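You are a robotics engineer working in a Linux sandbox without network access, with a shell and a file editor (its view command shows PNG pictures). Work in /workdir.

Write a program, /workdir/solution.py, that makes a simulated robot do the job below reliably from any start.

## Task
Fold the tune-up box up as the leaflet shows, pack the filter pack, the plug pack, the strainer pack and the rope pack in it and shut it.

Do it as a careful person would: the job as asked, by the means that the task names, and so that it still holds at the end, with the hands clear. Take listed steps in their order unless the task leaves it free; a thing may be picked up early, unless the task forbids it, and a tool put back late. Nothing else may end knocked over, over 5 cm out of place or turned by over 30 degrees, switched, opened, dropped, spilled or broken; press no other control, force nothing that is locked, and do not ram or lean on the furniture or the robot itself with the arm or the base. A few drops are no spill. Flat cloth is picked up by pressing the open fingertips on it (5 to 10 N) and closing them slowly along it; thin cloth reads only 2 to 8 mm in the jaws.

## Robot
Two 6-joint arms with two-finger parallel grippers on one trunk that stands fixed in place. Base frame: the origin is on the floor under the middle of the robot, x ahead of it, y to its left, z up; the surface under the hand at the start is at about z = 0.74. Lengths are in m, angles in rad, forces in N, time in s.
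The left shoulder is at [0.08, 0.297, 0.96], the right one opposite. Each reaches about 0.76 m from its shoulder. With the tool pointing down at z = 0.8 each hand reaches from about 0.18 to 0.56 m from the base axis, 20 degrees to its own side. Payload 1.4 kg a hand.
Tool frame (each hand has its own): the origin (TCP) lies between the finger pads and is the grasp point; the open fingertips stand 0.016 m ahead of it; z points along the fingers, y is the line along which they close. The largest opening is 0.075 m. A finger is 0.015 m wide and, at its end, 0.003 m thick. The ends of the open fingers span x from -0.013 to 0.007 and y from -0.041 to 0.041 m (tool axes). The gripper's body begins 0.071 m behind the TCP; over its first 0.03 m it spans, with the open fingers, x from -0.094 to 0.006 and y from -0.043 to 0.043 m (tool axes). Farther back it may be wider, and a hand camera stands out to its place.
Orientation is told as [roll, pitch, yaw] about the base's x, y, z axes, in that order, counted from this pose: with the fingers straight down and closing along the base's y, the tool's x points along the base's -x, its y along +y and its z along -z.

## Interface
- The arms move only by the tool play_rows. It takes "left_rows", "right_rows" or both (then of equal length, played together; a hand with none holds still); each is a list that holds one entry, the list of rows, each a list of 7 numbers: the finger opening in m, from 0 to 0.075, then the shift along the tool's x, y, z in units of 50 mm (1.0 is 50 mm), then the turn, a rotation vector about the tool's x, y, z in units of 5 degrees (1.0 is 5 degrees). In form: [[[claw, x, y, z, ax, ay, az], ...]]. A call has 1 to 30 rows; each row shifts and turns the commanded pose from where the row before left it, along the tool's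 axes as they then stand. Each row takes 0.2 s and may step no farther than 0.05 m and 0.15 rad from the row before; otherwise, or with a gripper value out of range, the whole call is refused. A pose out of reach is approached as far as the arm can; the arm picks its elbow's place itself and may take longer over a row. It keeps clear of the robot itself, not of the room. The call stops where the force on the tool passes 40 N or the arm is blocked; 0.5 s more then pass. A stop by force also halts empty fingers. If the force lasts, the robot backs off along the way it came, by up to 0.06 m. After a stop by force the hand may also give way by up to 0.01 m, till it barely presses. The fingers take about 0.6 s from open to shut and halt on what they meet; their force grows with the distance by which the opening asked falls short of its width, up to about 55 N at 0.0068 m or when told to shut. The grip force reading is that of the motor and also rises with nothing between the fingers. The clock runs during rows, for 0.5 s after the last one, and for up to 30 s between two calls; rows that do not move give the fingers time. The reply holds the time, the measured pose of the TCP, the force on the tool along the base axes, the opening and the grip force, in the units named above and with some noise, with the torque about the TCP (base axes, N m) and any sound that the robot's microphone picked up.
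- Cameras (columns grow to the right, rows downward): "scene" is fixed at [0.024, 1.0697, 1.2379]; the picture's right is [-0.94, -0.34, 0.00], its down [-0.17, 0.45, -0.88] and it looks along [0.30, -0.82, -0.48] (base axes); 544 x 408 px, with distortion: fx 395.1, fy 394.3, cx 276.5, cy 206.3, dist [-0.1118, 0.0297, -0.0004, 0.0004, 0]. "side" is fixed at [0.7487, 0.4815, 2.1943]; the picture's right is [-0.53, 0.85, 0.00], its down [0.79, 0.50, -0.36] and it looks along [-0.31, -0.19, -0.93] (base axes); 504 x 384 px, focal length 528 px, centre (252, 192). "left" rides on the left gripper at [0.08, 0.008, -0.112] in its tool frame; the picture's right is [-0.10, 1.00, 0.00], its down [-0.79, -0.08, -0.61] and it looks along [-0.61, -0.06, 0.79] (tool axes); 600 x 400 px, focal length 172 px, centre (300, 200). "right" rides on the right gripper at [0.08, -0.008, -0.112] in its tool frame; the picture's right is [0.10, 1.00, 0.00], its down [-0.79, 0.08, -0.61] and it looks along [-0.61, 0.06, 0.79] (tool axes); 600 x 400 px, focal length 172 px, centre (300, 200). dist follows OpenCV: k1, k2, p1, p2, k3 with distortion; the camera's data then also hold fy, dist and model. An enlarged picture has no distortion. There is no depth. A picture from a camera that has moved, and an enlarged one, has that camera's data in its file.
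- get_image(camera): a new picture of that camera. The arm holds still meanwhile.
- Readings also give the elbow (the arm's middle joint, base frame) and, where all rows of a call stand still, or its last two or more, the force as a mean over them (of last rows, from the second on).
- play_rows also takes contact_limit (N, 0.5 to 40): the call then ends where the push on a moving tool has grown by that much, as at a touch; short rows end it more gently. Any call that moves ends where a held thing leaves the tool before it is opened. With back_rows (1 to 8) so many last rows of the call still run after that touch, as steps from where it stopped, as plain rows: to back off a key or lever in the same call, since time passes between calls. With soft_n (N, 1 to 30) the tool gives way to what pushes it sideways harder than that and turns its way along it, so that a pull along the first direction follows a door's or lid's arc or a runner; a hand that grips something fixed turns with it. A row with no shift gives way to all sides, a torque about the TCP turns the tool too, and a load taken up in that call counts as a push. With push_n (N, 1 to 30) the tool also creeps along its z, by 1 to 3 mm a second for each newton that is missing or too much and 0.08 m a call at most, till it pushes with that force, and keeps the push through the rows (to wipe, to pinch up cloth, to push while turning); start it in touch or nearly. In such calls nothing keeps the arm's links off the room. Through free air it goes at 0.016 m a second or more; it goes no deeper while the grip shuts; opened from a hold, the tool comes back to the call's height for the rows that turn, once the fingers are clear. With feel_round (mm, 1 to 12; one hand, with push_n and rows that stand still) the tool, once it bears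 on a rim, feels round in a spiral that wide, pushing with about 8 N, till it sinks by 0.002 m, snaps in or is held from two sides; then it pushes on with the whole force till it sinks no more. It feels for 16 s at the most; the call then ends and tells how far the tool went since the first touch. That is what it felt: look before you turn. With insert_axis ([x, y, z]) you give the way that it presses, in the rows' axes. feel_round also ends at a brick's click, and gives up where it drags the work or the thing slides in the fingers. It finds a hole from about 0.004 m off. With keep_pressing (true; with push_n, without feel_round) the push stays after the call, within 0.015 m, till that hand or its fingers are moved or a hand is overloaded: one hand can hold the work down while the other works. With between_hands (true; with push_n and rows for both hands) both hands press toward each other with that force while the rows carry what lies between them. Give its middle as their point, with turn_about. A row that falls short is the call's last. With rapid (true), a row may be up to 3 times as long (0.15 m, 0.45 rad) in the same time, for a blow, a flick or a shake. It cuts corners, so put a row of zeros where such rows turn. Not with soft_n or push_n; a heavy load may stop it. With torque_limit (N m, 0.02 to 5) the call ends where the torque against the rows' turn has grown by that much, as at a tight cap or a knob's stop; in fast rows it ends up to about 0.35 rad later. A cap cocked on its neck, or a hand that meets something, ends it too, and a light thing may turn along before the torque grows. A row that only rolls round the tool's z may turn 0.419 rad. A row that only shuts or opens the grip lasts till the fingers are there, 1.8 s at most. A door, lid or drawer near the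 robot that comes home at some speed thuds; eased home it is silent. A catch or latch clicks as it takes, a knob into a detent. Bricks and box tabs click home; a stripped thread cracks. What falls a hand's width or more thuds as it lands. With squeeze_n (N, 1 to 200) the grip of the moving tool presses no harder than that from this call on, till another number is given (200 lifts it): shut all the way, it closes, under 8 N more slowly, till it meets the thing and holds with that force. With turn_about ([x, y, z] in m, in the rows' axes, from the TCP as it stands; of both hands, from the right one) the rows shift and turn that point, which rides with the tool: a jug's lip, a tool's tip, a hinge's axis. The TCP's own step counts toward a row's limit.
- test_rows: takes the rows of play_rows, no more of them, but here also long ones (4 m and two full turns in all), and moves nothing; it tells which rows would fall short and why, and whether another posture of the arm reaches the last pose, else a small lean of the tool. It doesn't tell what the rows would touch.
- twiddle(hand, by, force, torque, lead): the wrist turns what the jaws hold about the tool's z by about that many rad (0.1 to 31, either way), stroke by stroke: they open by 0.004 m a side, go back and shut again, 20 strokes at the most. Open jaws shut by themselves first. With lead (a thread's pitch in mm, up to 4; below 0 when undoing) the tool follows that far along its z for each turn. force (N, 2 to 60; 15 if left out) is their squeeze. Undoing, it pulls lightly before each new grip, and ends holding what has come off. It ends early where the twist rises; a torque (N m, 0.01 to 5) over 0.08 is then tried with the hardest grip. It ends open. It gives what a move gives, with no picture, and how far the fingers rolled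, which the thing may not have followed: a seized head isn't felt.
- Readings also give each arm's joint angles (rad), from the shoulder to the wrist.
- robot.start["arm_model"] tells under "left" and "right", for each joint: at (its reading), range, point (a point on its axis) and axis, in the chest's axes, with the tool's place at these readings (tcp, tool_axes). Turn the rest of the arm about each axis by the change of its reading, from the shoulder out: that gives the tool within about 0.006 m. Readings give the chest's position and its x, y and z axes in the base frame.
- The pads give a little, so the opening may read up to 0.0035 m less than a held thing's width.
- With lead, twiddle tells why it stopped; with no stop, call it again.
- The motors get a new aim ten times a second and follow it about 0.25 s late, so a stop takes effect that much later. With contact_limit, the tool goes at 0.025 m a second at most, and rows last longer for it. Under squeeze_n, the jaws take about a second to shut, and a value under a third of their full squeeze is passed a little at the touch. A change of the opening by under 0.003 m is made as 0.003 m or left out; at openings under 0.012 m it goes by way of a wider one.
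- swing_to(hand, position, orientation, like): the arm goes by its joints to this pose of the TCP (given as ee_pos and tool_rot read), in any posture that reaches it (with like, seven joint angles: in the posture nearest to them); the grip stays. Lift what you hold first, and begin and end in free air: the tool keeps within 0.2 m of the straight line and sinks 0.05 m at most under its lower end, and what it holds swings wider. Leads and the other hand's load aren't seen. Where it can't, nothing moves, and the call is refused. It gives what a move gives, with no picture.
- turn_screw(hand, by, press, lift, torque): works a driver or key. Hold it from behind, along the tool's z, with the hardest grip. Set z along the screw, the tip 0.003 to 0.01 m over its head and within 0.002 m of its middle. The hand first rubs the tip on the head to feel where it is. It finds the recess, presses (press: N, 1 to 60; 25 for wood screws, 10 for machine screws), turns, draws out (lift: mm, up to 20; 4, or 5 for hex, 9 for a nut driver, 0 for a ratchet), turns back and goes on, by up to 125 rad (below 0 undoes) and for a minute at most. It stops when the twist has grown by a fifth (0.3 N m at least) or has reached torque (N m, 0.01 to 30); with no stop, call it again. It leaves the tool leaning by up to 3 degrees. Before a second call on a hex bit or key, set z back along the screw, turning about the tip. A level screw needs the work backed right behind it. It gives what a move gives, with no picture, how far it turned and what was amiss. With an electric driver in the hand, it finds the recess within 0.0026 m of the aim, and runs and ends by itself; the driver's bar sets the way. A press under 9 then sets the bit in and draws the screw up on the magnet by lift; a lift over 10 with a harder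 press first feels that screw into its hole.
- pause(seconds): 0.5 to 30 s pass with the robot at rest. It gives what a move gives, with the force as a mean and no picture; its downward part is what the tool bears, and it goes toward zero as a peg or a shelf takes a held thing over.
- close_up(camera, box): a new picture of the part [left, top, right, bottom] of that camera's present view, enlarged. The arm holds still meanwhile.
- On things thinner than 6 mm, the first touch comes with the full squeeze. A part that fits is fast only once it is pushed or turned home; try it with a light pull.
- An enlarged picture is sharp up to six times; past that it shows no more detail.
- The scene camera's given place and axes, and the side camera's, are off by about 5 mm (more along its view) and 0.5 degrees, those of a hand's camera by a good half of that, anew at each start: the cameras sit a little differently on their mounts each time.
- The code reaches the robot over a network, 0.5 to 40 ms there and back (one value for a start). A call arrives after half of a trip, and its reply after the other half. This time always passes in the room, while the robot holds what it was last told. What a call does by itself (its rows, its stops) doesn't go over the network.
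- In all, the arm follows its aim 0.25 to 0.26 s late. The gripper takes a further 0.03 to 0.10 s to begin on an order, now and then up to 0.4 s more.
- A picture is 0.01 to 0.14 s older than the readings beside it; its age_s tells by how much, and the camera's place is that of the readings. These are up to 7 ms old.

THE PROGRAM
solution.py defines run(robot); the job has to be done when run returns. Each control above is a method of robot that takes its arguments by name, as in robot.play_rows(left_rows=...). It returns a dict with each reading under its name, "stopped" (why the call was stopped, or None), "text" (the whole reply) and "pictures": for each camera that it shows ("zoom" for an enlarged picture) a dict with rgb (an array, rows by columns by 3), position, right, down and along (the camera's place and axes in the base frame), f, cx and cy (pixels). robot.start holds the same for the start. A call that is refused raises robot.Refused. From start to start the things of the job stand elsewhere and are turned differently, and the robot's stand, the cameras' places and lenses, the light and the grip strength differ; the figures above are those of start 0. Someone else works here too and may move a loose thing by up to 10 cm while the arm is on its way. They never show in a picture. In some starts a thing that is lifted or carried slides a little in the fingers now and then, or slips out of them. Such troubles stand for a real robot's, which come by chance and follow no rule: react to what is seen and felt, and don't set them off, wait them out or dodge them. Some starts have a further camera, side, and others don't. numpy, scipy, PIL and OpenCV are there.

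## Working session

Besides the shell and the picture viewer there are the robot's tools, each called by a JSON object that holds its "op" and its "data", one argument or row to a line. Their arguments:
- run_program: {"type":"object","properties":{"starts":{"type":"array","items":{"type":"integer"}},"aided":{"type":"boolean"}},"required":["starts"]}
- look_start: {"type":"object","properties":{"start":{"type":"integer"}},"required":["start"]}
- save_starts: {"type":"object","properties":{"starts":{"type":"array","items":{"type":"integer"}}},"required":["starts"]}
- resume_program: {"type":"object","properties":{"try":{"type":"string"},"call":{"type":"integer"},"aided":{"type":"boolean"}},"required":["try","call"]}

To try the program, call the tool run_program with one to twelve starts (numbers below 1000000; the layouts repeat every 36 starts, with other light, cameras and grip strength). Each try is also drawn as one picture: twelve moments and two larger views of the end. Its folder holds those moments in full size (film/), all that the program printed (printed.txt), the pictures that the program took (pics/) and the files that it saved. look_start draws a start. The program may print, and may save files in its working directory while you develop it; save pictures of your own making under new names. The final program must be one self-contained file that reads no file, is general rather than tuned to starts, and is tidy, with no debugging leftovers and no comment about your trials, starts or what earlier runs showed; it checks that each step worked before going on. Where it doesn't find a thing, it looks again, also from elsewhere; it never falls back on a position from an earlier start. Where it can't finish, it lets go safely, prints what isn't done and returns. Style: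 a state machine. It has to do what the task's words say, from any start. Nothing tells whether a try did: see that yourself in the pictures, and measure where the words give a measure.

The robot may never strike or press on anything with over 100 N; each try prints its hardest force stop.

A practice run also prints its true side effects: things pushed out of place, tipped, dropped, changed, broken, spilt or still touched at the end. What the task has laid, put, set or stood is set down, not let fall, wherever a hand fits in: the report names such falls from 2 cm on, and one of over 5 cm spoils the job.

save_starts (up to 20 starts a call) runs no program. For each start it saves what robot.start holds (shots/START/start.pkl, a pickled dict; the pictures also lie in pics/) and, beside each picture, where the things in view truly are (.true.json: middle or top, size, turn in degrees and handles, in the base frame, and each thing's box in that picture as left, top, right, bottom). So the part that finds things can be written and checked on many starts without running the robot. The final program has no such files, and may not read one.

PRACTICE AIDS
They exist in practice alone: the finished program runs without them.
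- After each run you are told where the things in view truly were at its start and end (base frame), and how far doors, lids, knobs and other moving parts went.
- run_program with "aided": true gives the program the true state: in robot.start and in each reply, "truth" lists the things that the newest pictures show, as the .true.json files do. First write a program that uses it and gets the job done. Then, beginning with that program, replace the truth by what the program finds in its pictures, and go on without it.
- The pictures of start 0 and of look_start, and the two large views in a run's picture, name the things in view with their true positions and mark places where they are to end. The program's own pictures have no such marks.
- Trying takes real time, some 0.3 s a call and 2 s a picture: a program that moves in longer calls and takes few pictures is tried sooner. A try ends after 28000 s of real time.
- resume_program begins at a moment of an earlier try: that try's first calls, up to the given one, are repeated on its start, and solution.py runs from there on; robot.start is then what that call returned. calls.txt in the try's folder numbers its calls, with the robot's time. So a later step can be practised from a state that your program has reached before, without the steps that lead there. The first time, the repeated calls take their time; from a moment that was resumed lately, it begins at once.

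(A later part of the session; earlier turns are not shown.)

View /workdir/view/m1.png

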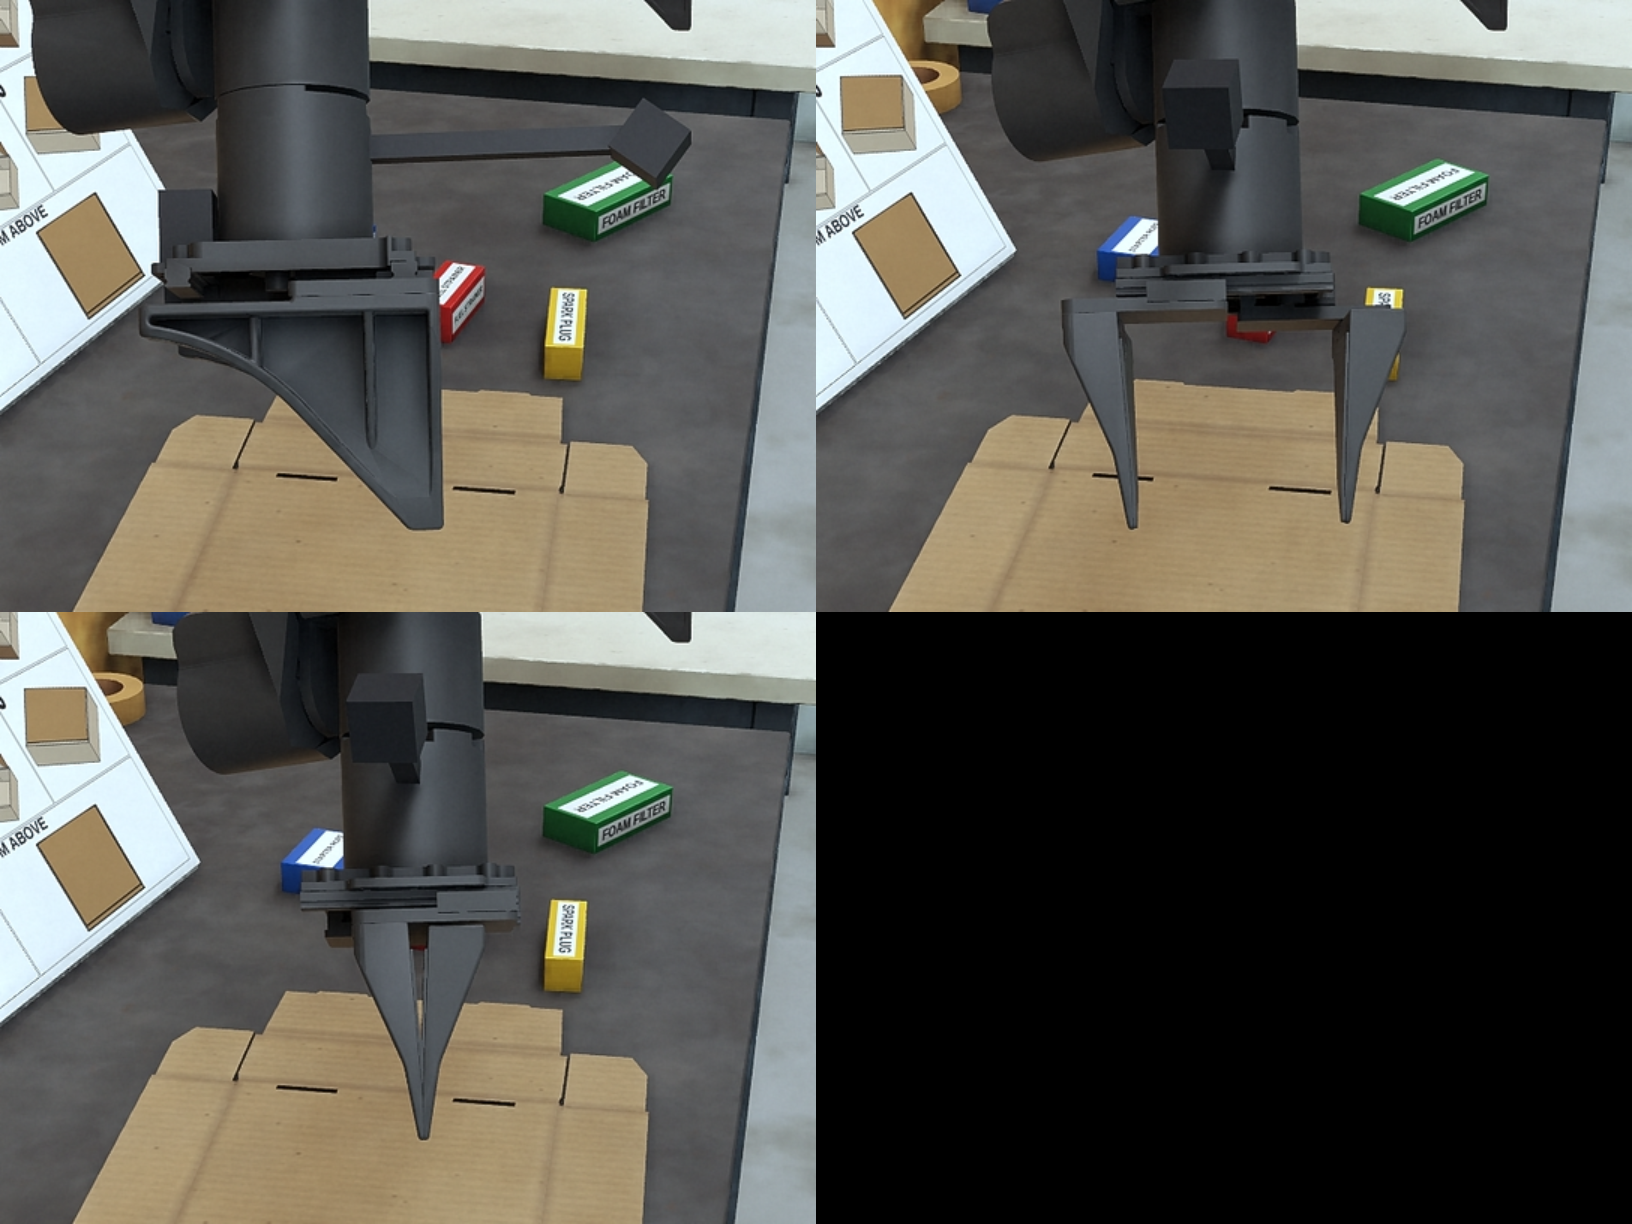

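```bash
cd /workdir; cat > solution.py <<'E'
import numpy as np, os, pickle
def proj(p,X):
    d=np.array(X)-p['position']; z=d@p['along']; return p['cx']+p['f']*(d@p['right'])/z, p['cy']+p['f']*(d@p['down'])/z
def run(robot):
    sd=robot.start['pictures']['side']
    r=robot.swing_to(hand='left',position=[0.2,0.5,0.95],orientation=[0,0,0.8])
    u,v=proj(sd,[0.48,0.19,0.743])
    robot.close_up(camera='side',box=[u-130,v-100,u+130,v+100])
    u,v=proj(sd,[0.49,0.05,0.743])
    robot.close_up(camera='side',box=[u-80,v-65,u+80,v+65])
    u,v=proj(sd,[0.47,0.33,0.743])
    robot.close_up(camera='side',box=[u-80,v-65,u+80,v+65])
    r=robot.swing_to(hand='right',position=[0.35,-0.2,0.9],orientation=[0,0,0])
    print(r['right_ee_pos'],r['right_tool_rot'])
    for k in range(3):
        r=robot.play_rows(right_rows=[[[0.075,0,0,0,0,0,0]]])
        print('still',r['time'],r['right_ee_pos'],r['right_tool_rot'],r['right_contact_force'])
    for row,n in (([0,0,0.2],5),([0,0,-0.2],5),([0,0.2,0],5),([0,-0.2,0],5),([0.2,0,0],5),([-0.2,0,0],5),([0,0,0.04],1),([0,0,0.04],1),([0,0,0.04],1),([0,0,0.04],1),([0,0.04,0],1),([0,0.04,0],1),([0,0.04,0],1),([0,0.04,0],1),([0,0,0],5)):
        r=robot.play_rows(right_rows=[[[0.075]+row+[0,0,0]]*n])
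        print(row,n,r['time'],r['right_ee_pos'],r['right_tool_rot'],r['right_contact_force'])
    print(robot.test_rows(right_rows=[[[0.075,-10,0,0,0,0,0]]])['text'])
    r=robot.swing_to(hand='right',position=[0.3,-0.25,0.8],orientation=[0,0,0])
    r=robot.play_rows(right_rows=[[[0.0,0,0,0,0,0,0]]*3])
    r=robot.play_rows(right_rows=[[[0.0,0,0,0.1,0,0,0]]*14],contact_limit=4)
    print(r['stopped'],r['text'][:200],r['right_ee_pos'],r['right_tool_rot'],r['right_contact_force'])
    for k in range(8):
        r=robot.play_rows(right_rows=[[[0.0,0,0,0.08,0,0,0]]])
        print('push',r['stopped'],r['right_ee_pos'],r['right_tool_rot'],r['right_contact_force'])
    for k in range(2):
        r=robot.play_rows(right_rows=[[[0.0,0,0,0,0,0,0]]*2])
        print('still',r['stopped'],r['right_ee_pos'],r['right_tool_rot'],r['right_contact_force'])
    for k in range(10):
        r=robot.play_rows(right_rows=[[[0.0,0,0,-0.08,0,0,0]]])
        print('up',r['stopped'],r['right_ee_pos'],r['right_tool_rot'],r['right_contact_force'])
E
```

```text
(no output)
```

{"op": "run_program", "data": {
  "starts": [2]
}}

```text
start 2: the program ran to its end; ended at 42 s after 47 calls; force stops 2, the hardest at 51 N; side effects: none; picture: runs/006_start2/film.png
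truly, at the start (base frame, m): tune-up box middle [0.485, 0.116, 0.741], turned 5.0 degrees; filter pack middle [0.423, -0.396, 0.753], turned 60.0 degrees; tune-up box inside top [0.485, 0.117, 0.743], turned 5.0 degrees; plug pack middle [0.42, -0.161, 0.752], turned 97.0 degrees; strainer pack middle [0.507, -0.188, 0.754], turned -98.0 degrees; rope pack middle [0.612, -0.254, 0.752], turned -96.0 degrees; tune-up box left side middle [0.362, 0.105, 0.741], turned to 0.0 degrees (shut 90.0, open 0.0); tune-up box left front ear middle [0.371, -0.007, 0.741], turned to -0.0 degrees (shut 90.0, open 0.0); tune-up box left back ear middle [0.353, 0.217, 0.741], turned to 0.0 degrees (shut 90.0, open 0.0); tune-up box front wall middle [0.494, 0.003, 0.741], turned to -0.0 degrees (shut 90.0, open 0.0); tune-up box wall top middle [0.497, -0.027, 0.741], turned to -0.0 degrees (shut 90.0, open 0.0); tune-up box back wall middle [0.475, 0.228, 0.741], turned to -0.0 degrees (shut 90.0, open 0.0); tune-up box inner wall middle [0.499, -0.056, 0.741], turned to -0.0 degrees (shut 90.0, open 0.0); tune-up box left lid wing middle [0.354, 0.33, 0.741], turned to 0.0 degrees (shut 90.0, open 0.0); tune-up box right side middle [0.607, 0.126, 0.741], turned to 0.0 degrees (shut 90.0, open 0.0); tune-up box lid middle [0.466, 0.336, 0.741], turned to 0.0 degrees (shut 90.0, open 0.0)
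truly, at the end (base frame, m): tune-up box middle [0.485, 0.116, 0.741], turned 5.0 degrees; filter pack middle [0.423, -0.396, 0.753], turned 60.0 degrees; tune-up box inside top [0.485, 0.117, 0.743], turned 5.0 degrees; plug pack middle [0.42, -0.161, 0.752], turned 97.0 degrees; strainer pack middle [0.507, -0.188, 0.754], turned -98.0 degrees; rope pack middle [0.612, -0.254, 0.752], turned -96.0 degrees; tune-up box left front ear middle [0.371, -0.007, 0.741], turned to -0.0 degrees (shut 90.0, open 0.0); tune-up box inner wall middle [0.499, -0.056, 0.741], turned to -0.0 degrees (shut 90.0, open 0.0); tune-up box wall top middle [0.497, -0.027, 0.741], turned to -0.0 degrees (shut 90.0, open 0.0); tune-up box left lid wing middle [0.354, 0.33, 0.741], turned to 0.0 degrees (shut 90.0, open 0.0); tune-up box front wall middle [0.494, 0.003, 0.741], turned to -0.0 degrees (shut 90.0, open 0.0); tune-up box lid flap middle [0.458, 0.439, 0.741], turned to 0.0 degrees (shut 90.0, open 0.0); tune-up box left side middle [0.362, 0.105, 0.741], turned to 0.0 degrees (shut 90.0, open 0.0); tune-up box lid middle [0.466, 0.336, 0.741], turned to 0.0 degrees (shut 90.0, open 0.0); tune-up box left back ear middle [0.353, 0.217, 0.741], turned to 0.0 degrees (shut 90.0, open 0.0); tune-up box right front ear middle [0.617, 0.014, 0.741], turned to -0.0 degrees (shut 90.0, open 0.0)
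truly, parts that move: tune-up box left side turns from 90 (shut) to 0 (open) degrees: 0 at the start, 0 to 0 on the way, 0 at the end; tune-up box left front ear turns from 90 (shut) to 0 (open) degrees: -0 at the start, -0 to -0 on the way, -0 at the end; tune-up box left back ear turns from 90 (shut) to 0 (open) degrees: 0 at the start, 0 to 0 on the way, 0 at the end; tune-up box front wall turns from 90 (shut) to 0 (open) degrees: -0 at the start, -0 to -0 on the way, -0 at the end; tune-up box wall top turns from 90 (shut) to 0 (open) degrees: -0 at the start, -0 to -0 on the way, -0 at the end; tune-up box back wall turns from 90 (shut) to 0 (open) degrees: -0 at the start, -0 to -0 on the way, -0 at the end; tune-up box inner wall turns from 90 (shut) to 0 (open) degrees: -0 at the start, -0 to -0 on the way, -0 at the end; tune-up box left lid wing turns from 90 (shut) to 0 (open) degrees: 0 at the start, 0 to 0 on the way, 0 at the end
[-1.6, -1.1, -0.1]
[0, 0, 0] 5 21.2 [0.3491, -0.1921, 0.8913] [0.003, -0.002, 0.004] [-1.6, -0.9, 0.1]
right hand would fall short: row 1 (row 1: joint 4 at its end (1 is at the shoulder); short by 0.342 m and 0.0 rad; no clear posture reaches the last pose from here)
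stopped in row 11 (right hand): the force on the tool changed by as much as was asked; the commanded pose now lies on the row's line, as far along as the tool got time: 26.5
left_ee_pos: [0.1994, 0.4999, 0.9499]
left_tool_rot: [0.0, 0.0, 0.801]
left_contact_force: [-0.2, -0.5, 0.2]
left_wrist_torque: [-0.01, 0.0, 0.0]
left_finger_gap: 0.0751
left_grip_force: 0. [0.3, -0.2504, 0.7562] [0.003, 0.002, -0.002] [0.5, 0.8, 1.8]
push None [0.3001, -0.2508, 0.7553] [0.004, 0.004, -0.004] [-0.1, 1.7, 13.5]
push None [0.2988, -0.2504, 0.7542] [0.002, 0.01, -0.001] [1.2, -0.9, 23.4]
push None [0.296, -0.2505, 0.7523] [-0.002, 0.026, 0.0] [3.1, 0.2, 30.7]
push None [0.2947, -0.2508, 0.7505] [-0.002, 0.031, 0.0] [4.7, 0.0, 38.3]
push stopped in row 1 (right hand): the force on the tool passed its limit at 51 N (the readings are from after the stop); the commanded pose is now the measured one [0.2986, -0.2535, 0.7547] [-0.019, 0.023, 0.004] [3.0, -1.3, 19.7]
push None [0.2969, -0.2507, 0.7533] [-0.002, 0.032, 0.003] [4.9, -0.2, 28.0]
push None [0.2946, -0.2508, 0.7506] [-0.006, 0.044, 0.002] [3.9, -0.1, 32.7]
push stopped in row 1 (right hand): the force on the tool passed its limit at 46 N (the readings are from after the stop); the commanded pose is now the measured one [0.2982, -0.2498, 0.7545] [0.0, 0.031, 0.004] [3.4, 0.0, 20.1]
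still None [0.2987, -0.2497, 0.7544] [0.0, 0.03, 0.004] [3.1, -1.1, 19.6]
still None [0.2987, -0.2497, 0.7543] [0.0, 0.03, 0.004] [3.0, -1.1, 19.3]
up None [0.2988, -0.2496, 0.7555] [0.002, 0.03, 0.004] [3.9, -0.9, 9.6]
up None [0.295, -0.2503, 0.7577] [-0.002, 0.042, 0.004] [2.2, 0.0, -1.3]
up None [0.2947, -0.2506, 0.7617] [-0.002, 0.045, 0.003] [2.1, 0.2, -2.1]
up None [0.2941, -0.2501, 0.7654] [-0.002, 0.045, 0.003] [1.0, 0.1, -0.4]
up None [0.294, -0.2503, 0.7695] [-0.002, 0.045, 0.003] [0.3, -0.2, -1.4]
up None [0.2945, -0.2497, 0.7734] [-0.002, 0.045, 0.005] [0.8, 0.0, -1.8]
up None [0.2956, -0.2496, 0.7774] [-0.002, 0.045, 0.005] [-0.1, 0.1, -1.1]
up None [0.2956, -0.2498, 0.7819] [-0.002, 0.045, 0.003] [-0.1, -0.4, -0.6]
up None [0.2956, -0.2497, 0.7857] [-0.002, 0.045, 0.003] [1.3, -0.1, -1.1]
up None [0.2953, -0.2501, 0.7897] [-0.002, 0.045, 0.003] [0.1, 0.9, -2.1]
```

```bash
cd /workdir; head -22 runs/006_start2/printed.txt; cat > dev/rect.py <<'E'
import cv2,numpy as np,json,glob
fs=sorted(glob.glob('runs/006_start2/pics/*zoom.png'))
a=np.radians(4.9); c=np.array([0.485,0.116])
U,V=np.meshgrid(np.arange(-170,170,1/3),np.arange(-220,370,1/3),indexing='ij')
X=np.stack([c[0]+(U*np.cos(a)-V*np.sin(a))/1e3,c[1]+(U*np.sin(a)+V*np.cos(a))/1e3,0*U+0.743],-1)
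out=None
for f in fs:
    p={k:np.array(v) for k,v in json.load(open(f[:-3]+'json')).items()}; im=cv2.imread(f)
    d=X-p['position']; z=d@p['along']; u=p['cx']+p['f']*(d@p['right'])/z-.5; v=p['cy']+p['f']*(d@p['down'])/z-.5
    w=cv2.remap(im,u.astype('f'),v.astype('f'),cv2.INTER_CUBIC)
    m=(u>2)&(v>2)&(u<im.shape[1]-3)&(v<im.shape[0]-3)
    if out is None: out=w
    else: out[m]=w[m]
cv2.imwrite('view/rect.png',out)
E
python3 dev/rect.py
```

```text
[0.3503, -0.2, 0.9007] [0.005, -0.005, 0.002]
still 3.4 [0.35, -0.1998, 0.9007] [0.005, -0.005, 0.004] [-0.2, -0.5, 0.7]
still 4.2 [0.3499, -0.1998, 0.9007] [0.005, -0.005, 0.004] [0.8, 0.3, 1.0]
still 4.9 [0.3499, -0.1998, 0.9007] [0.005, -0.005, 0.004] [0.2, -0.3, 0.2]
[0, 0, 0.2] 5 6.4 [0.35, -0.1994, 0.851] [0.005, -0.004, 0.004] [0.5, 0.4, 1.3]
[0, 0, -0.2] 5 7.9 [0.3491, -0.1995, 0.899] [0.004, 0.0, 0.002] [-1.2, -0.1, -1.3]
[0, 0.2, 0] 5 9.4 [0.3501, -0.1498, 0.9005] [0.007, -0.005, 0.003] [1.6, 0.7, 0.4]
[0, -0.2, 0] 5 10.9 [0.3495, -0.1996, 0.9] [0.003, 0.002, 0.0] [2.0, 0.6, 0.0]
[0.2, 0, 0] 5 12.5 [0.2991, -0.2004, 0.8998] [0.003, 0.0, 0.003] [3.5, -0.1, -0.1]
[-0.2, 0, 0] 5 14.0 [0.3508, -0.1984, 0.8985] [0.005, -0.005, 0.0] [-2.6, -1.8, -0.5]
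[0, 0, 0.04] 1 14.7 [0.3506, -0.1983, 0.898] [0.005, -0.005, 0.0] [-0.1, 0.9, 0.1]
[0, 0, 0.04] 1 15.4 [0.3505, -0.1985, 0.8964] [0.005, -0.003, 0.0] [-0.9, 0.0, 1.4]
[0, 0, 0.04] 1 16.1 [0.3491, -0.1987, 0.8941] [0.003, 0.0, 0.0] [-0.3, 0.2, 0.7]
[0, 0, 0.04] 1 16.9 [0.3487, -0.1991, 0.8925] [0.003, -0.002, 0.0] [0.5, 1.1, 1.5]
[0, 0.04, 0] 1 17.6 [0.3491, -0.1978, 0.8927] [0.003, -0.002, 0.002] [-2.0, 0.1, -0.7]
[0, 0.04, 0] 1 18.3 [0.3489, -0.1961, 0.892] [0.003, -0.002, 0.004] [-2.0, -0.8, -1.2]
[0, 0.04, 0] 1 19.0 [0.349, -0.194, 0.8924] [0.005, -0.003, 0.004] [-1.1, -1.6, 0.0]
[0, 0.04, 0] 1 19.7 [0.349, -0.1921, 0.8913] [0.003, -0.002, 0.004] [-1.6, -1.1, -0.1]
[0, 0, 0] 5 21.2 [0.3491, -0.1921, 0.8913] [0.003, -0.002, 0.004] [-1.6, -0.9, 0.1]
right hand would fall short: row 1 (row 1: joint 4 at its end (1 is at the shoulder); short by 0.342 m and 0.0 rad; no clear posture reaches the last pose from here)
stopped in row 11 (right hand): the force on the tool changed by as much as was asked; the commanded pose now lies on the row's line, as far along as the tool got time: 26.5
left_ee_pos: [0.1994, 0.4999, 0.9499]
```

View /workdir/view/rect.png

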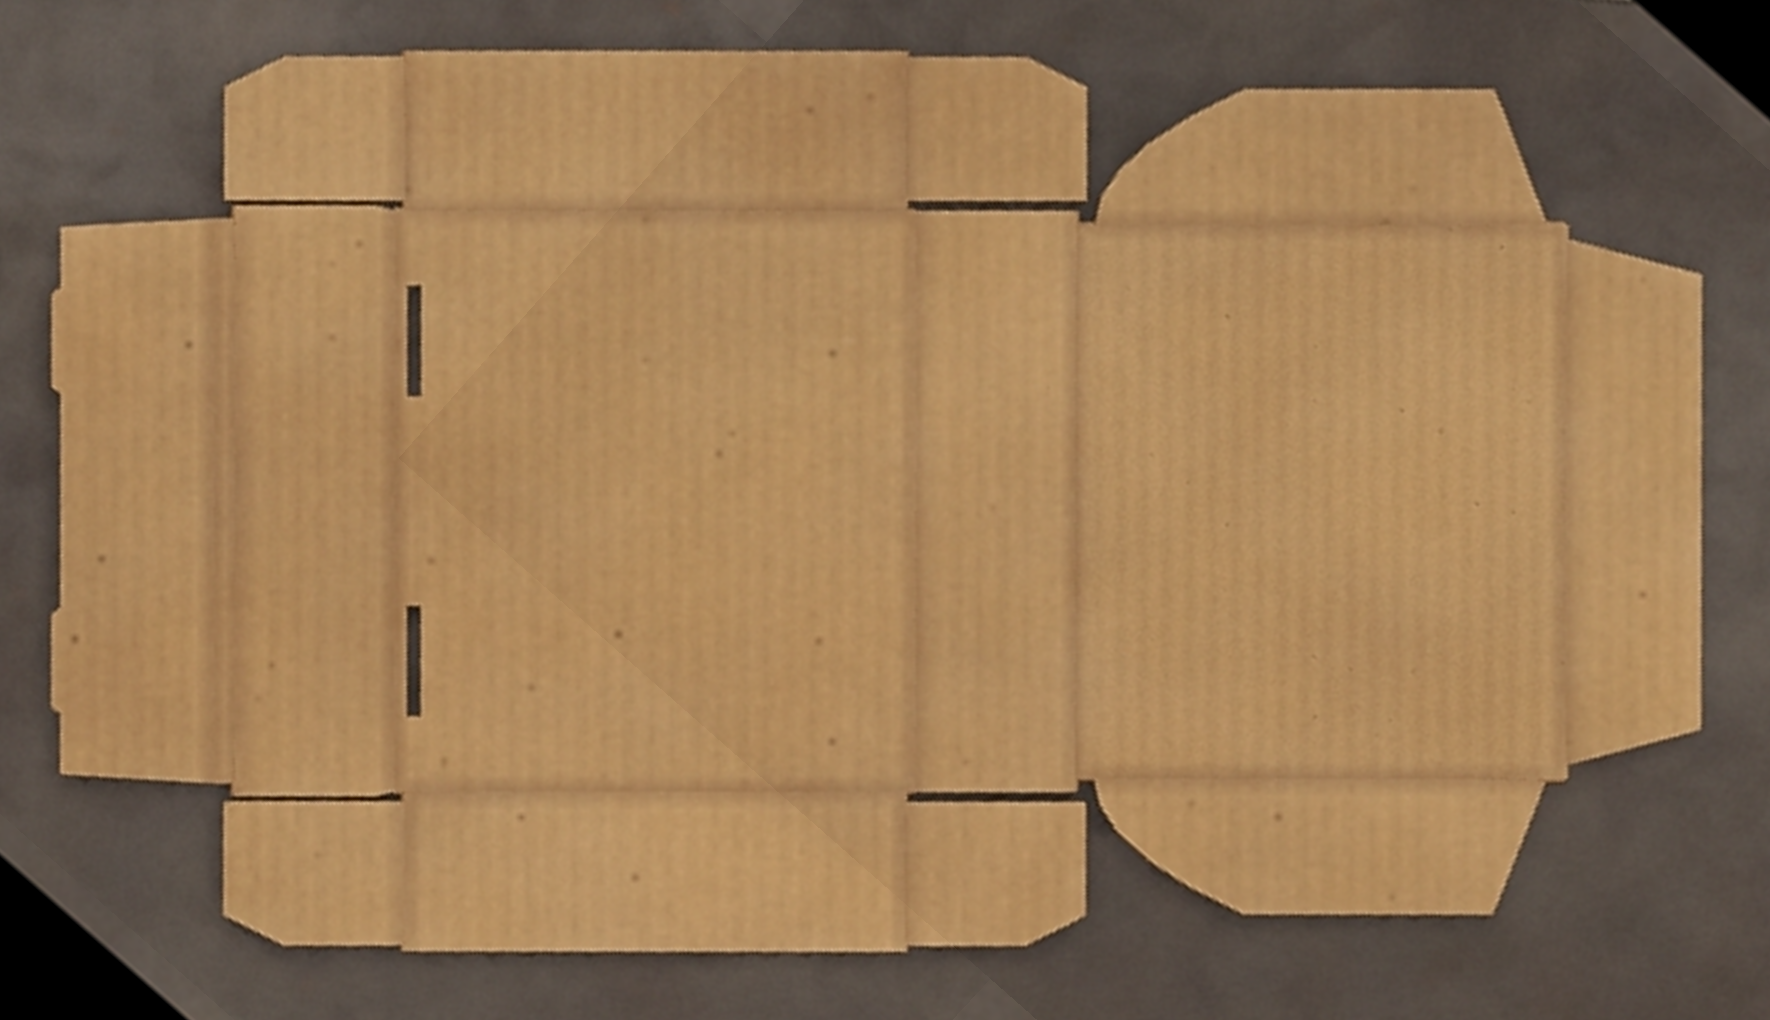

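```bash
mkdir -p /workdir/src; cd /workdir; cat > src/a_geom.py <<'E'
import math

import cv2
import numpy as np
from scipy import ndimage
from scipy.spatial.transform import Rotation

# Lengths are in mm and angles in degrees everywhere; the robot's units appear only in Robot calls.

X, Y, Z = np.eye(3)
TOOL_DOWN = np.diag([-1.0, 1.0, -1.0])
HANDS = ("left", "right")
TIP = 16.0                      # the fingertips lie this far ahead of the TCP
OPEN = 75.0


class Trouble(Exception):
    """A step did not work."""


def unit(v):
    v = np.asarray(v, float)
    return v / np.linalg.norm(v)


def wrap(angle, period=360.0):
    return (angle + period / 2) % period - period / 2


def sind(a):
    return math.sin(math.radians(a))


def cosd(a):
    return math.cos(math.radians(a))


def heading(v):
    return math.degrees(math.atan2(v[1], v[0]))


def rot(axis, angle):
    x, y, z = unit(axis)
    k = np.array([[0, -z, y], [z, 0, -x], [-y, x, 0]])
    return np.eye(3) + sind(angle) * k + (1 - cosd(angle)) * k @ k


def rotvec(R):
    return np.degrees(Rotation.from_matrix(R).as_rotvec())


def from_rotvec(v):
    return Rotation.from_rotvec(np.radians(v)).as_matrix()


def frame(R=None, p=(0, 0, 0)):
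    T = np.eye(4)
    if R is not None:
        T[:3, :3] = R
    T[:3, 3] = p
    return T


def shift(*p):
    return frame(None, p[0] if len(p) == 1 else p)


def inv(T):
    return frame(T[:3, :3].T, -T[:3, :3].T @ T[:3, 3])


def apply(T, points):
    return np.asarray(points, float) @ T[:3, :3].T + T[:3, 3]


def turn_about(point, axis, angle):
    R = rot(axis, angle)
    return frame(R, point - R @ np.asarray(point, float))


def planar(x, y, yaw, z=0.0):
    return frame(rot(Z, yaw), (x, y, z))


def blend(A, B, s):
    turn = from_rotvec(s * rotvec(A[:3, :3].T @ B[:3, :3]))
    return frame(A[:3, :3] @ turn, (1 - s) * A[:3, 3] + s * B[:3, 3])


def apart(A, B):
    """Distance and angle between two poses."""
    return np.linalg.norm(A[:3, 3] - B[:3, 3]), np.linalg.norm(rotvec(A[:3, :3].T @ B[:3, :3]))


def aim(along, camera_side):
    """Tool orientation with the fingers pointing along one direction and the camera toward another."""
    z = unit(along)
    x = unit(np.asarray(camera_side, float) - z * np.dot(z, camera_side))
    return np.column_stack([x, np.cross(z, x), z])


def tip_pose(R, point, tip=(0, 0, TIP)):
    """The TCP pose that puts a given point of the fingers on a point."""
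    return frame(R, np.asarray(point, float) - R @ np.asarray(tip, float))
E
cat > dev/kin_test.py <<'E'
import sys,pickle; sys.path.insert(0,'src')
from a_geom import *
for s in (0,5):
  d=pickle.load(open(f'shots/{s}/start.pkl','rb'))
  for h in HANDS:
    m=d['arm_model'][h]; at=np.degrees(m['at']); P=np.array(m['point'])*1e3; A=np.array(m['axis'])
    q0=np.array([0,0,0,90,90,90,0.]); T=np.eye(4); 
    for i in (0,1,3,4,5,6):
        print(h,i,np.round(apply(T,P[i]),1),np.round(T[:3,:3]@A[i],3))
        T=T@turn_about(P[i],A[i],q0[i]-at[i])
    print(np.round(T@frame(np.array(m['tool_axes']).T,np.array(m['tcp'])*1e3),3))
E
python3 dev/kin_test.py
```

```text
left 0 [ 60.  300.  -40.9] [ 0.  0. -1.]
left 1 [ 80.  299.9   0. ] [0. 1. 0.]
left 3 [ 80.  299.9 264. ] [0. 1. 0.]
left 4 [325.  299.9 324. ] [0. 1. 0.]
left 5 [364.5 300.  250. ] [ 1. -0.  0.]
left 6 [325.  300.  214.7] [-0.  0.  1.]
[[ -1.      0.      0.    280.99 ]
 [  0.      1.     -0.    299.944]
 [ -0.      0.     -1.     83.731]
 [  0.      0.      0.      1.   ]]
right 0 [  60.  -300.   -40.9] [0. 0. 1.]
right 1 [  80. -300.    0.] [0. 1. 0.]
right 3 [  80. -300.  264.] [ 0.  1. -0.]
right 4 [ 325.  -299.9  324. ] [0. 1. 0.]
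right 5 [ 364.6 -300.1  250. ] [-1.  0. -0.]
right 6 [ 324.9 -300.   214.7] [ 0. -0. -1.]
[[  -1.       0.       0.     280.989]
 [   0.       1.      -0.    -300.004]
 [  -0.      -0.      -1.      83.705]
 [   0.       0.       0.       1.   ]]
left 0 [ 60.  300.  -40.9] [ 0.  0. -1.]
left 1 [ 80. 300.   0.] [0. 1. 0.]
left 3 [ 80. 300. 264.] [0. 1. 0.]
left 4 [325.  299.9 324. ] [0. 1. 0.]
left 5 [364.5 300.  250. ] [ 1. -0.  0.]
left 6 [325.  300.  214.7] [0. 0. 1.]
[[ -1.     -0.     -0.    281.043]
 [ -0.      1.     -0.    300.019]
 [ -0.     -0.     -1.     83.699]
 [  0.      0.      0.      1.   ]]
right 0 [  60.  -300.   -40.9] [0. 0. 1.]
right 1 [  80. -300.    0.] [-0.  1.  0.]
right 3 [  80.  -300.   264.1] [-0.  1. -0.]
right 4 [ 325. -300.  324.] [-0.  1.  0.]
right 5 [ 364.5 -300.   250. ] [-1. -0. -0.]
right 6 [ 325.  -300.   214.7] [-0. -0. -1.]
[[  -1.      -0.      -0.     281.006]
 [  -0.       1.      -0.    -299.997]
 [   0.       0.      -1.      83.735]
 [   0.       0.       0.       1.   ]]
```

```bash
cd /workdir; cat > src/b_arm.py <<'E'
from a_geom import *


# ---------------------------------------------------------------- arms

JOINT_LOW = np.array([-148.0, -88.0, 2.0, -88.0, 2.0, -118.0])
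JOINT_HIGH = np.array([173.0, 118.0, 175.0, 88.0, 178.0, 118.0])
SHOULDER_Z = 960.0
UPPER_ARM, FOREARM, FOREARM_SLOPE = 264.0, math.hypot(245, 60), math.atan2(60, 245)
WRIST_IN_TOOL = np.array([-44.0, 0.0, -166.3])


def side_of(hand):
    return 1.0 if hand == "left" else -1.0


def arm_base(hand):
    return np.array([60.0, 300.0 * side_of(hand), SHOULDER_Z])


def posture(hand, T):
    """Joint angles for a TCP pose, the margin to the nearest joint limit, and points along the arm."""
    s = side_of(hand)
    wrist = apply(T, WRIST_IN_TOOL)
    d = wrist - arm_base(hand)
    yaw = heading(d)
    plane = rot(Z, yaw)
    R = plane.T @ T[:3, :3]
    pitch = math.atan2(-R[0, 2], -R[2, 2])
    roll = math.degrees(math.asin(max(-1.0, min(1.0, R[1, 2]))))
    rest = (rot(Y, math.degrees(pitch)) @ rot(X, roll)).T @ R @ TOOL_DOWN
    spin = heading(rest[:, 0])
    r = math.hypot(d[0], d[1]) - 20 + 74 * math.sin(pitch)
    h = d[2] + 74 * math.cos(pitch)
    span = math.hypot(r, h)
    spare = UPPER_ARM + FOREARM - span
    span = min(max(span, 30.0), UPPER_ARM + FOREARM - 1e-6)
    upper = math.atan2(h, r) + math.acos((UPPER_ARM ** 2 + span ** 2 - FOREARM ** 2) / (2 * UPPER_ARM * span))
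    er, eh = UPPER_ARM * math.cos(upper), UPPER_ARM * math.sin(upper)
    fore = math.degrees(FOREARM_SLOPE - math.atan2(h - eh, r - er))
    q2 = 90 - math.degrees(upper)
    q = np.array([-s * yaw, q2, 90 + fore - q2, 90 + math.degrees(pitch) - fore, 90 + s * roll, s * spin])
    margin = min(np.min(q - JOINT_LOW), np.min(JOINT_HIGH - q), spare)
    points = [arm_base(hand) + plane @ (20 + a, 0, b) for a, b in ((0, 0), (er, eh), (r, h))] + [wrist]
    return q, margin, np.array(points)


class Hands:
    """Moves the two tools through absolute poses and keeps track of what they were told."""

    def __init__(self, robot):
        self.robot = robot
        self.reply = robot.start
        self.told = {h: self.pose(h) for h in HANDS}
        self.grip = {h: OPEN for h in HANDS}

    def pose(self, hand):
        R = Rotation.from_euler("xyz", self.reply[hand + "_tool_rot"]).as_matrix() @ TOOL_DOWN
        return frame(R, 1000 * np.array(self.reply[hand + "_ee_pos"]))

    def force(self, hand):
        return np.array(self.reply[hand + "_contact_force"], float)

    def gap(self, hand):
        return 1000 * self.reply[hand + "_finger_gap"]

    def swing(self, hand, T):
        """Goes by the joints; returns whether the robot found a way."""
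        q = np.radians(posture(hand, T)[0])
        try:
            self.reply = self.robot.swing_to(
                hand=hand, position=(T[:3, 3] / 1000).tolist(), like=np.insert(q, 2, 0.0).tolist(),
                orientation=Rotation.from_matrix(T[:3, :3] @ TOOL_DOWN).as_euler("xyz").tolist())
        except self.robot.Refused:
            return False
        self.told[hand] = self.pose(hand) if self.reply["stopped"] else T.copy()
        return not self.reply["stopped"]

    def move(self, paths, speed=150.0, turn=35.0, grip=None, settle=0, **options):
        """Follows the waypoints {hand: [pose, ...]}; two hands pass their waypoints together.

        Returns why the robot stopped early, or None.
        """
        step, twist = min(0.2 * speed, 45.0), min(0.2 * turn, 8.0)
        count = max(len(p) for p in paths.values())
        tracks = {h: [self.told[h]] for h in paths}
        for i in range(count):
            legs = {h: (tracks[h][-1], p[i] if i < len(p) else tracks[h][-1]) for h, p in paths.items()}
            gaps = [apart(*leg) for leg in legs.values()]
            n = max(1, math.ceil(max(max(d / step, a / twist) for d, a in gaps) - 1e-6))
            for h, leg in legs.items():
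                tracks[h] += [blend(*leg, (k + 1) / n) for k in range(n)]
        for h in paths:
            tracks[h] += [tracks[h][-1]] * max(settle, 2 - len(tracks[h]))
        self.grip.update(grip or {})
        total = len(next(iter(tracks.values()))) - 1
        for first in range(0, total, 30):
            part = {h: t[first:first + 31] for h, t in tracks.items()}
            rows = {h + "_rows": [[self._row(h, a, b) for a, b in zip(t, t[1:])]] for h, t in part.items()}
            self.reply = self.robot.play_rows(**rows, **options)
            stopped = self.reply["stopped"]
            for h, t in part.items():
                self.told[h] = self._told_after(h, t, stopped)
            if stopped:
                return stopped
        return None

    def _row(self, hand, A, B):
        step = inv(A) @ B
        return [self.grip[hand] / 1000] + (step[:3, 3] / 50).tolist() + (rotvec(step[:3, :3]) / 5).tolist()

    def _told_after(self, hand, track, stopped):
        if not stopped:
            return track[-1]
        here = self.pose(hand)
        if "row's line" not in stopped:
            return here
        fine = [blend(a, b, s) for a, b in zip(track, track[1:]) for s in np.linspace(0, 1, 21)]
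        return min(fine, key=lambda T: np.dot(apart(T, here), (1.0, 0.5)))

    def go(self, hand, *poses, grip=None, **options):
        return self.move({hand: list(poses)}, grip=None if grip is None else {hand: grip}, **options)

    def set_grip(self, hand, width, **options):
        return self.go(hand, grip=width, settle=3, **options)

    def picture(self, camera, box=None):
        if box is None:
            self.reply = self.robot.get_image(camera=camera)
        else:
            self.reply = self.robot.close_up(camera=camera, box=[int(round(b)) for b in box])
        return self.reply["pictures"][camera if box is None else "zoom"]
E
cat > dev/kin_test.py <<'E'
import sys,pickle; sys.path.insert(0,'src')
from b_arm import *
for s in (0,5):
  d=pickle.load(open(f'shots/{s}/start.pkl','rb'))
  class R: start=d
  H=Hands(R)
  for h in HANDS:
    q,m,p=posture(h,H.pose(h)); print(np.round(np.radians(q),3),d[h+'_joint angles'],m,p[1],d[h+'_elbow'])
T=frame(Rotation.from_euler('xyz',[-0.007,-0.599,0.002]).as_matrix()@TOOL_DOWN,[450.1,148.7,979.7])
print(np.radians(posture('left',T)[0]),[0.424, 0.206, 0.0, 1.66, 0.717, 1.801, 0.358])
E
python3 dev/kin_test.py
cat > solution.py <<'E'
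import sys,pickle; sys.path.insert(0,'/workdir/src')
from b_arm import *
def run(robot):
    H=Hands(robot); log=[]
    th={t['name']:t for t in robot.start['truth']}
    c=np.array(th['tune-up box']['centre'])*1e3
    for hand in HANDS:
        s=side_of(hand)
        other=HANDS[s>0]
        H.swing(other,frame(rot(Z,-s*30)@TOOL_DOWN,(230,-s*430,950)))
        for dx,dy,z,yaw,pitch,roll in [(0,0,900,0,0,0),(0,0,830,-40,0,0),(0,-50,800,-40,20,0),(0,-50,800,-40,45,0),(0,0,800,-90,0,0),(0,0,800,-90,30,0),(-30,0,800,-40,10,35),(-30,0,800,-40,10,-35),(-60,60,800,30,0,0),(-100,0,800,-120,0,0),(-100,100,850,-60,-20,0),(0,0,900,0,0,0)]:
            R=rot(Z,s*yaw)@rot(Y,-pitch)@rot(X,s*roll)@TOOL_DOWN
            T=frame(R,(c[0]+dx,c[1]+s*dy,z))
            m=posture(hand,T)[1]
            if m<3: print('skip',hand,dx,dy,yaw,pitch,roll,m); continue
            ok=H.swing(hand,T)
            if not ok: print('no way'); continue
            p=H.picture(hand); log.append((hand,T,H.pose(hand),p,H.reply[hand+'_joint angles']))
    pickle.dump((th,log),open('log.pkl','wb'))
E
```

```text
[0.128 0.029 1.785 1.322 1.567 0.128] [0.127, 0.03, 0.0, 1.784, 1.323, 1.567, 0.127] 12.25014706008379 [  87.37535653  296.49054732 1223.89060091] [0.0871, 0.2959, 1.224]
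[-0.29   0.112  1.825  1.207  1.581 -0.288] [-0.291, 0.11, 0.0, 1.826, 1.206, 1.581, -0.288] 18.869420322602764 [ 107.44178821 -314.18011533 1222.34486234] [0.1071, -0.314, 1.222]
[0.373 0.37  1.496 1.275 1.575 0.371] [0.374, 0.37, 0.0, 1.496, 1.274, 1.574, 0.372] 14.95366878023367 [ 167.52349654  257.89394771 1206.13153824] [0.1679, 0.2579, 1.2061]
[0.593 0.368 1.498 1.272 1.574 0.589] [0.593, 0.367, 0.0, 1.499, 1.271, 1.574, 0.59] 15.143780621369402 [ 155.27099968 -235.77829905 1206.3550938 ] [0.1549, -0.2359, 1.2059]
[0.42421827 0.2057987  1.66001814 0.71710506 1.79950458 0.3581916 ] [0.424, 0.206, 0.0, 1.66, 0.717, 1.801, 0.358]
```

{"op": "run_program", "data": {
  "starts": [3,21],
  "aided": true
}}

```text
start 3: the program crashed; ended at 2 s after 3 calls; force stops 0; side effects: none; picture: runs/007_start3/film.png
truly, at the start (base frame, m): tune-up box middle [0.398, 0.047, 0.741], turned 8.0 degrees; filter pack middle [0.348, -0.268, 0.753], turned -137.0 degrees; tune-up box inside top [0.398, 0.049, 0.743], turned 8.0 degrees; plug pack middle [0.463, -0.219, 0.752], turned 44.0 degrees; strainer pack middle [0.611, 0.101, 0.754], turned 136.0 degrees; rope pack middle [0.67, -0.192, 0.752], turned -39.0 degrees; tune-up box left side middle [0.276, 0.03, 0.741], turned to 0.0 degrees (shut 90.0, open 0.0); tune-up box left back ear middle [0.26, 0.141, 0.741], turned to 0.0 degrees (shut 90.0, open 0.0); tune-up box inner wall middle [0.422, -0.124, 0.741], turned to -0.0 degrees (shut 90.0, open 0.0); tune-up box back wall middle [0.382, 0.159, 0.741], turned to -0.0 degrees (shut 90.0, open 0.0); tune-up box wall top middle [0.418, -0.095, 0.741], turned to -0.0 degrees (shut 90.0, open 0.0); tune-up box left front ear middle [0.292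, -0.082, 0.741], turned to -0.0 degrees (shut 90.0, open 0.0); tune-up box front wall middle [0.414, -0.065, 0.741], turned to -0.0 degrees (shut 90.0, open 0.0); tune-up box left lid wing middle [0.254, 0.254, 0.741], turned to 0.0 degrees (shut 90.0, open 0.0); tune-up box lid middle [0.366, 0.266, 0.741], turned to 0.0 degrees (shut 90.0, open 0.0); tune-up box right side middle [0.52, 0.065, 0.741], turned to 0.0 degrees (shut 90.0, open 0.0)
truly, at the end (base frame, m): tune-up box middle [0.398, 0.047, 0.741], turned 8.0 degrees; filter pack middle [0.348, -0.268, 0.753], turned -137.0 degrees; tune-up box inside top [0.398, 0.049, 0.743], turned 8.0 degrees; plug pack middle [0.463, -0.219, 0.752], turned 44.0 degrees; strainer pack middle [0.611, 0.101, 0.754], turned 136.0 degrees; rope pack middle [0.67, -0.192, 0.752], turned -39.0 degrees; tune-up box front wall middle [0.414, -0.065, 0.741], turned to -0.0 degrees (shut 90.0, open 0.0); tune-up box left side middle [0.276, 0.03, 0.741], turned to 0.0 degrees (shut 90.0, open 0.0); tune-up box back wall middle [0.382, 0.159, 0.741], turned to -0.0 degrees (shut 90.0, open 0.0); tune-up box right side middle [0.52, 0.065, 0.741], turned to 0.0 degrees (shut 90.0, open 0.0); tune-up box wall top middle [0.418, -0.095, 0.741], turned to -0.0 degrees (shut 90.0, open 0.0); tune-up box left front ear middle [0.292, -0.082, 0.741], turned to -0.0 degrees (shut 90.0, open 0.0); tune-up box left back ear middle [0.26, 0.141, 0.741], turned to 0.0 degrees (shut 90.0, open 0.0); tune-up box inner wall middle [0.422, -0.124, 0.741], turned to -0.0 degrees (shut 90.0, open 0.0); tune-up box right front ear middle [0.535, -0.047, 0.741], turned to -0.0 degrees (shut 90.0, open 0.0); tune-up box right back ear middle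 [0.504, 0.176, 0.741], turned to 0.0 degrees (shut 90.0, open 0.0)
truly, parts that move: tune-up box left side turns from 90 (shut) to 0 (open) degrees: 0 at the start, 0 to 0 on the way, 0 at the end; tune-up box left back ear turns from 90 (shut) to 0 (open) degrees: 0 at the start, 0 to 0 on the way, 0 at the end; tune-up box inner wall turns from 90 (shut) to 0 (open) degrees: -0 at the start, -0 to -0 on the way, -0 at the end; tune-up box back wall turns from 90 (shut) to 0 (open) degrees: -0 at the start, -0 to -0 on the way, -0 at the end; tune-up box wall top turns from 90 (shut) to 0 (open) degrees: -0 at the start, -0 to -0 on the way, -0 at the end; tune-up box left front ear turns from 90 (shut) to 0 (open) degrees: -0 at the start, -0 to -0 on the way, -0 at the end; tune-up box front wall turns from 90 (shut) to 0 (open) degrees: -0 at the start, -0 to -0 on the way, -0 at the end; tune-up box left lid wing turns from 90 (shut) to 0 (open) degrees: 0 at the start, 0 to 0 on the way, 0 at the end
Traceback (most recent call last):
  File "solution.py", line 18, in run
    p=H.picture(hand); log.append((hand,T,H.pose(hand),p,H.reply[hand+'_joint angles']))
                                          ~~~~~~^^^^^^
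  File "/workdir/src/b_arm.py", line 58, in pose
    R = Rotation.from_euler("xyz", self.reply[hand + "_tool_rot"]).as_matrix() @ TOOL_DOWN
                                   ~~~~~~~~~~^^^^^^^^^^^^^^^^^^^^
KeyError: 'left_tool_rot'

start 21: the program crashed; ended at 2 s after 3 calls; force stops 0; side effects: none; picture: runs/007_start21/film.png
truly, at the start (base frame, m): tune-up box middle [0.462, 0.039, 0.741], turned -1.0 degrees; filter pack middle [0.372, -0.276, 0.753], turned 173.0 degrees; tune-up box inside top [0.462, 0.041, 0.743], turned -1.0 degrees; plug pack middle [0.489, -0.223, 0.752], turned 16.0 degrees; strainer pack middle [0.621, -0.353, 0.754], turned 8.0 degrees; rope pack middle [0.631, -0.236, 0.752], turned -141.0 degrees; tune-up box left side middle [0.339, 0.042, 0.741], turned to 0.0 degrees (shut 90.0, open 0.0); tune-up box left front ear middle [0.337, -0.071, 0.741], turned to -0.0 degrees (shut 90.0, open 0.0); tune-up box left back ear middle [0.341, 0.154, 0.741], turned to 0.0 degrees (shut 90.0, open 0.0); tune-up box front wall middle [0.46, -0.074, 0.741], turned to -0.0 degrees (shut 90.0, open 0.0); tune-up box back wall middle [0.464, 0.153, 0.741], turned to -0.0 degrees (shut 90.0, open 0.0); tune-up box wall top middle [0.459, -0.104, 0.741], turned to -0.0 degrees (shut 90.0, open 0.0); tune-up box left lid wing middle [0.354, 0.266, 0.741], turned to 0.0 degrees (shut 90.0, open 0.0); tune-up box inner wall middle [0.459, -0.133, 0.741], turned to -0.0 degrees (shut 90.0, open 0.0); tune-up box lid middle [0.466, 0.261, 0.741], turned to 0.0 degrees (shut 90.0, open 0.0); tune-up box right side middle [0.585, 0.037, 0.741], turned to 0.0 degrees (shut 90.0, open 0.0)
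truly, at the end (base frame, m): tune-up box middle [0.462, 0.039, 0.741], turned -1.0 degrees; filter pack middle [0.372, -0.276, 0.753], turned 173.0 degrees; tune-up box inside top [0.462, 0.041, 0.743], turned -1.0 degrees; plug pack middle [0.489, -0.223, 0.752], turned 16.0 degrees; strainer pack middle [0.621, -0.353, 0.754], turned 8.0 degrees; rope pack middle [0.631, -0.236, 0.752], turned -141.0 degrees; tune-up box front wall middle [0.46, -0.074, 0.741], turned to -0.0 degrees (shut 90.0, open 0.0); tune-up box wall top middle [0.459, -0.104, 0.741], turned to -0.0 degrees (shut 90.0, open 0.0); tune-up box right side middle [0.585, 0.037, 0.741], turned to 0.0 degrees (shut 90.0, open 0.0); tune-up box inner wall middle [0.459, -0.133, 0.741], turned to -0.0 degrees (shut 90.0, open 0.0); tune-up box left side middle [0.339, 0.042, 0.741], turned to 0.0 degrees (shut 90.0, open 0.0); tune-up box right front ear middle [0.583, -0.075, 0.741], turned to -0.0 degrees (shut 90.0, open 0.0); tune-up box left front ear middle [0.337, -0.071, 0.741], turned to -0.0 degrees (shut 90.0, open 0.0); tune-up box back wall middle [0.464, 0.153, 0.741], turned to -0.0 degrees (shut 90.0, open 0.0); tune-up box right back ear middle [0.587, 0.15, 0.741], turned to 0.0 degrees (shut 90.0, open 0.0); tune-up box left back ear middle [0.341, 0.154, 0.741], turned to 0.0 degrees (shut 90.0, open 0.0)
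truly, parts that move: tune-up box left side turns from 90 (shut) to 0 (open) degrees: 0 at the start, 0 to 0 on the way, 0 at the end; tune-up box left front ear turns from 90 (shut) to 0 (open) degrees: -0 at the start, -0 to -0 on the way, -0 at the end; tune-up box left back ear turns from 90 (shut) to 0 (open) degrees: 0 at the start, 0 to 0 on the way, 0 at the end; tune-up box front wall turns from 90 (shut) to 0 (open) degrees: -0 at the start, -0 to -0 on the way, -0 at the end; tune-up box back wall turns from 90 (shut) to 0 (open) degrees: -0 at the start, -0 to -0 on the way, -0 at the end; tune-up box wall top turns from 90 (shut) to 0 (open) degrees: -0 at the start, -0 to -0 on the way, -0 at the end; tune-up box left lid wing turns from 90 (shut) to 0 (open) degrees: 0 at the start, 0 to 0 on the way, 0 at the end; tune-up box inner wall turns from 90 (shut) to 0 (open) degrees: -0 at the start, -0 to -0 on the way, -0 at the end
skip left 0 0 0 0 0 -12.224641884075822
skip left 0 0 -40 0 0 1.2929677248021108
Traceback (most recent call last):
  File "solution.py", line 18, in run
    p=H.picture(hand); log.append((hand,T,H.pose(hand),p,H.reply[hand+'_joint angles']))
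                                          ~~~~~~^^^^^^
  File "/workdir/src/b_arm.py", line 58, in pose
    R = Rotation.from_euler("xyz", self.reply[hand + "_tool_rot"]).as_matrix() @ TOOL_DOWN
                                   ~~~~~~~~~~^^^^^^^^^^^^^^^^^^^^
KeyError: 'left_tool_rot'
```

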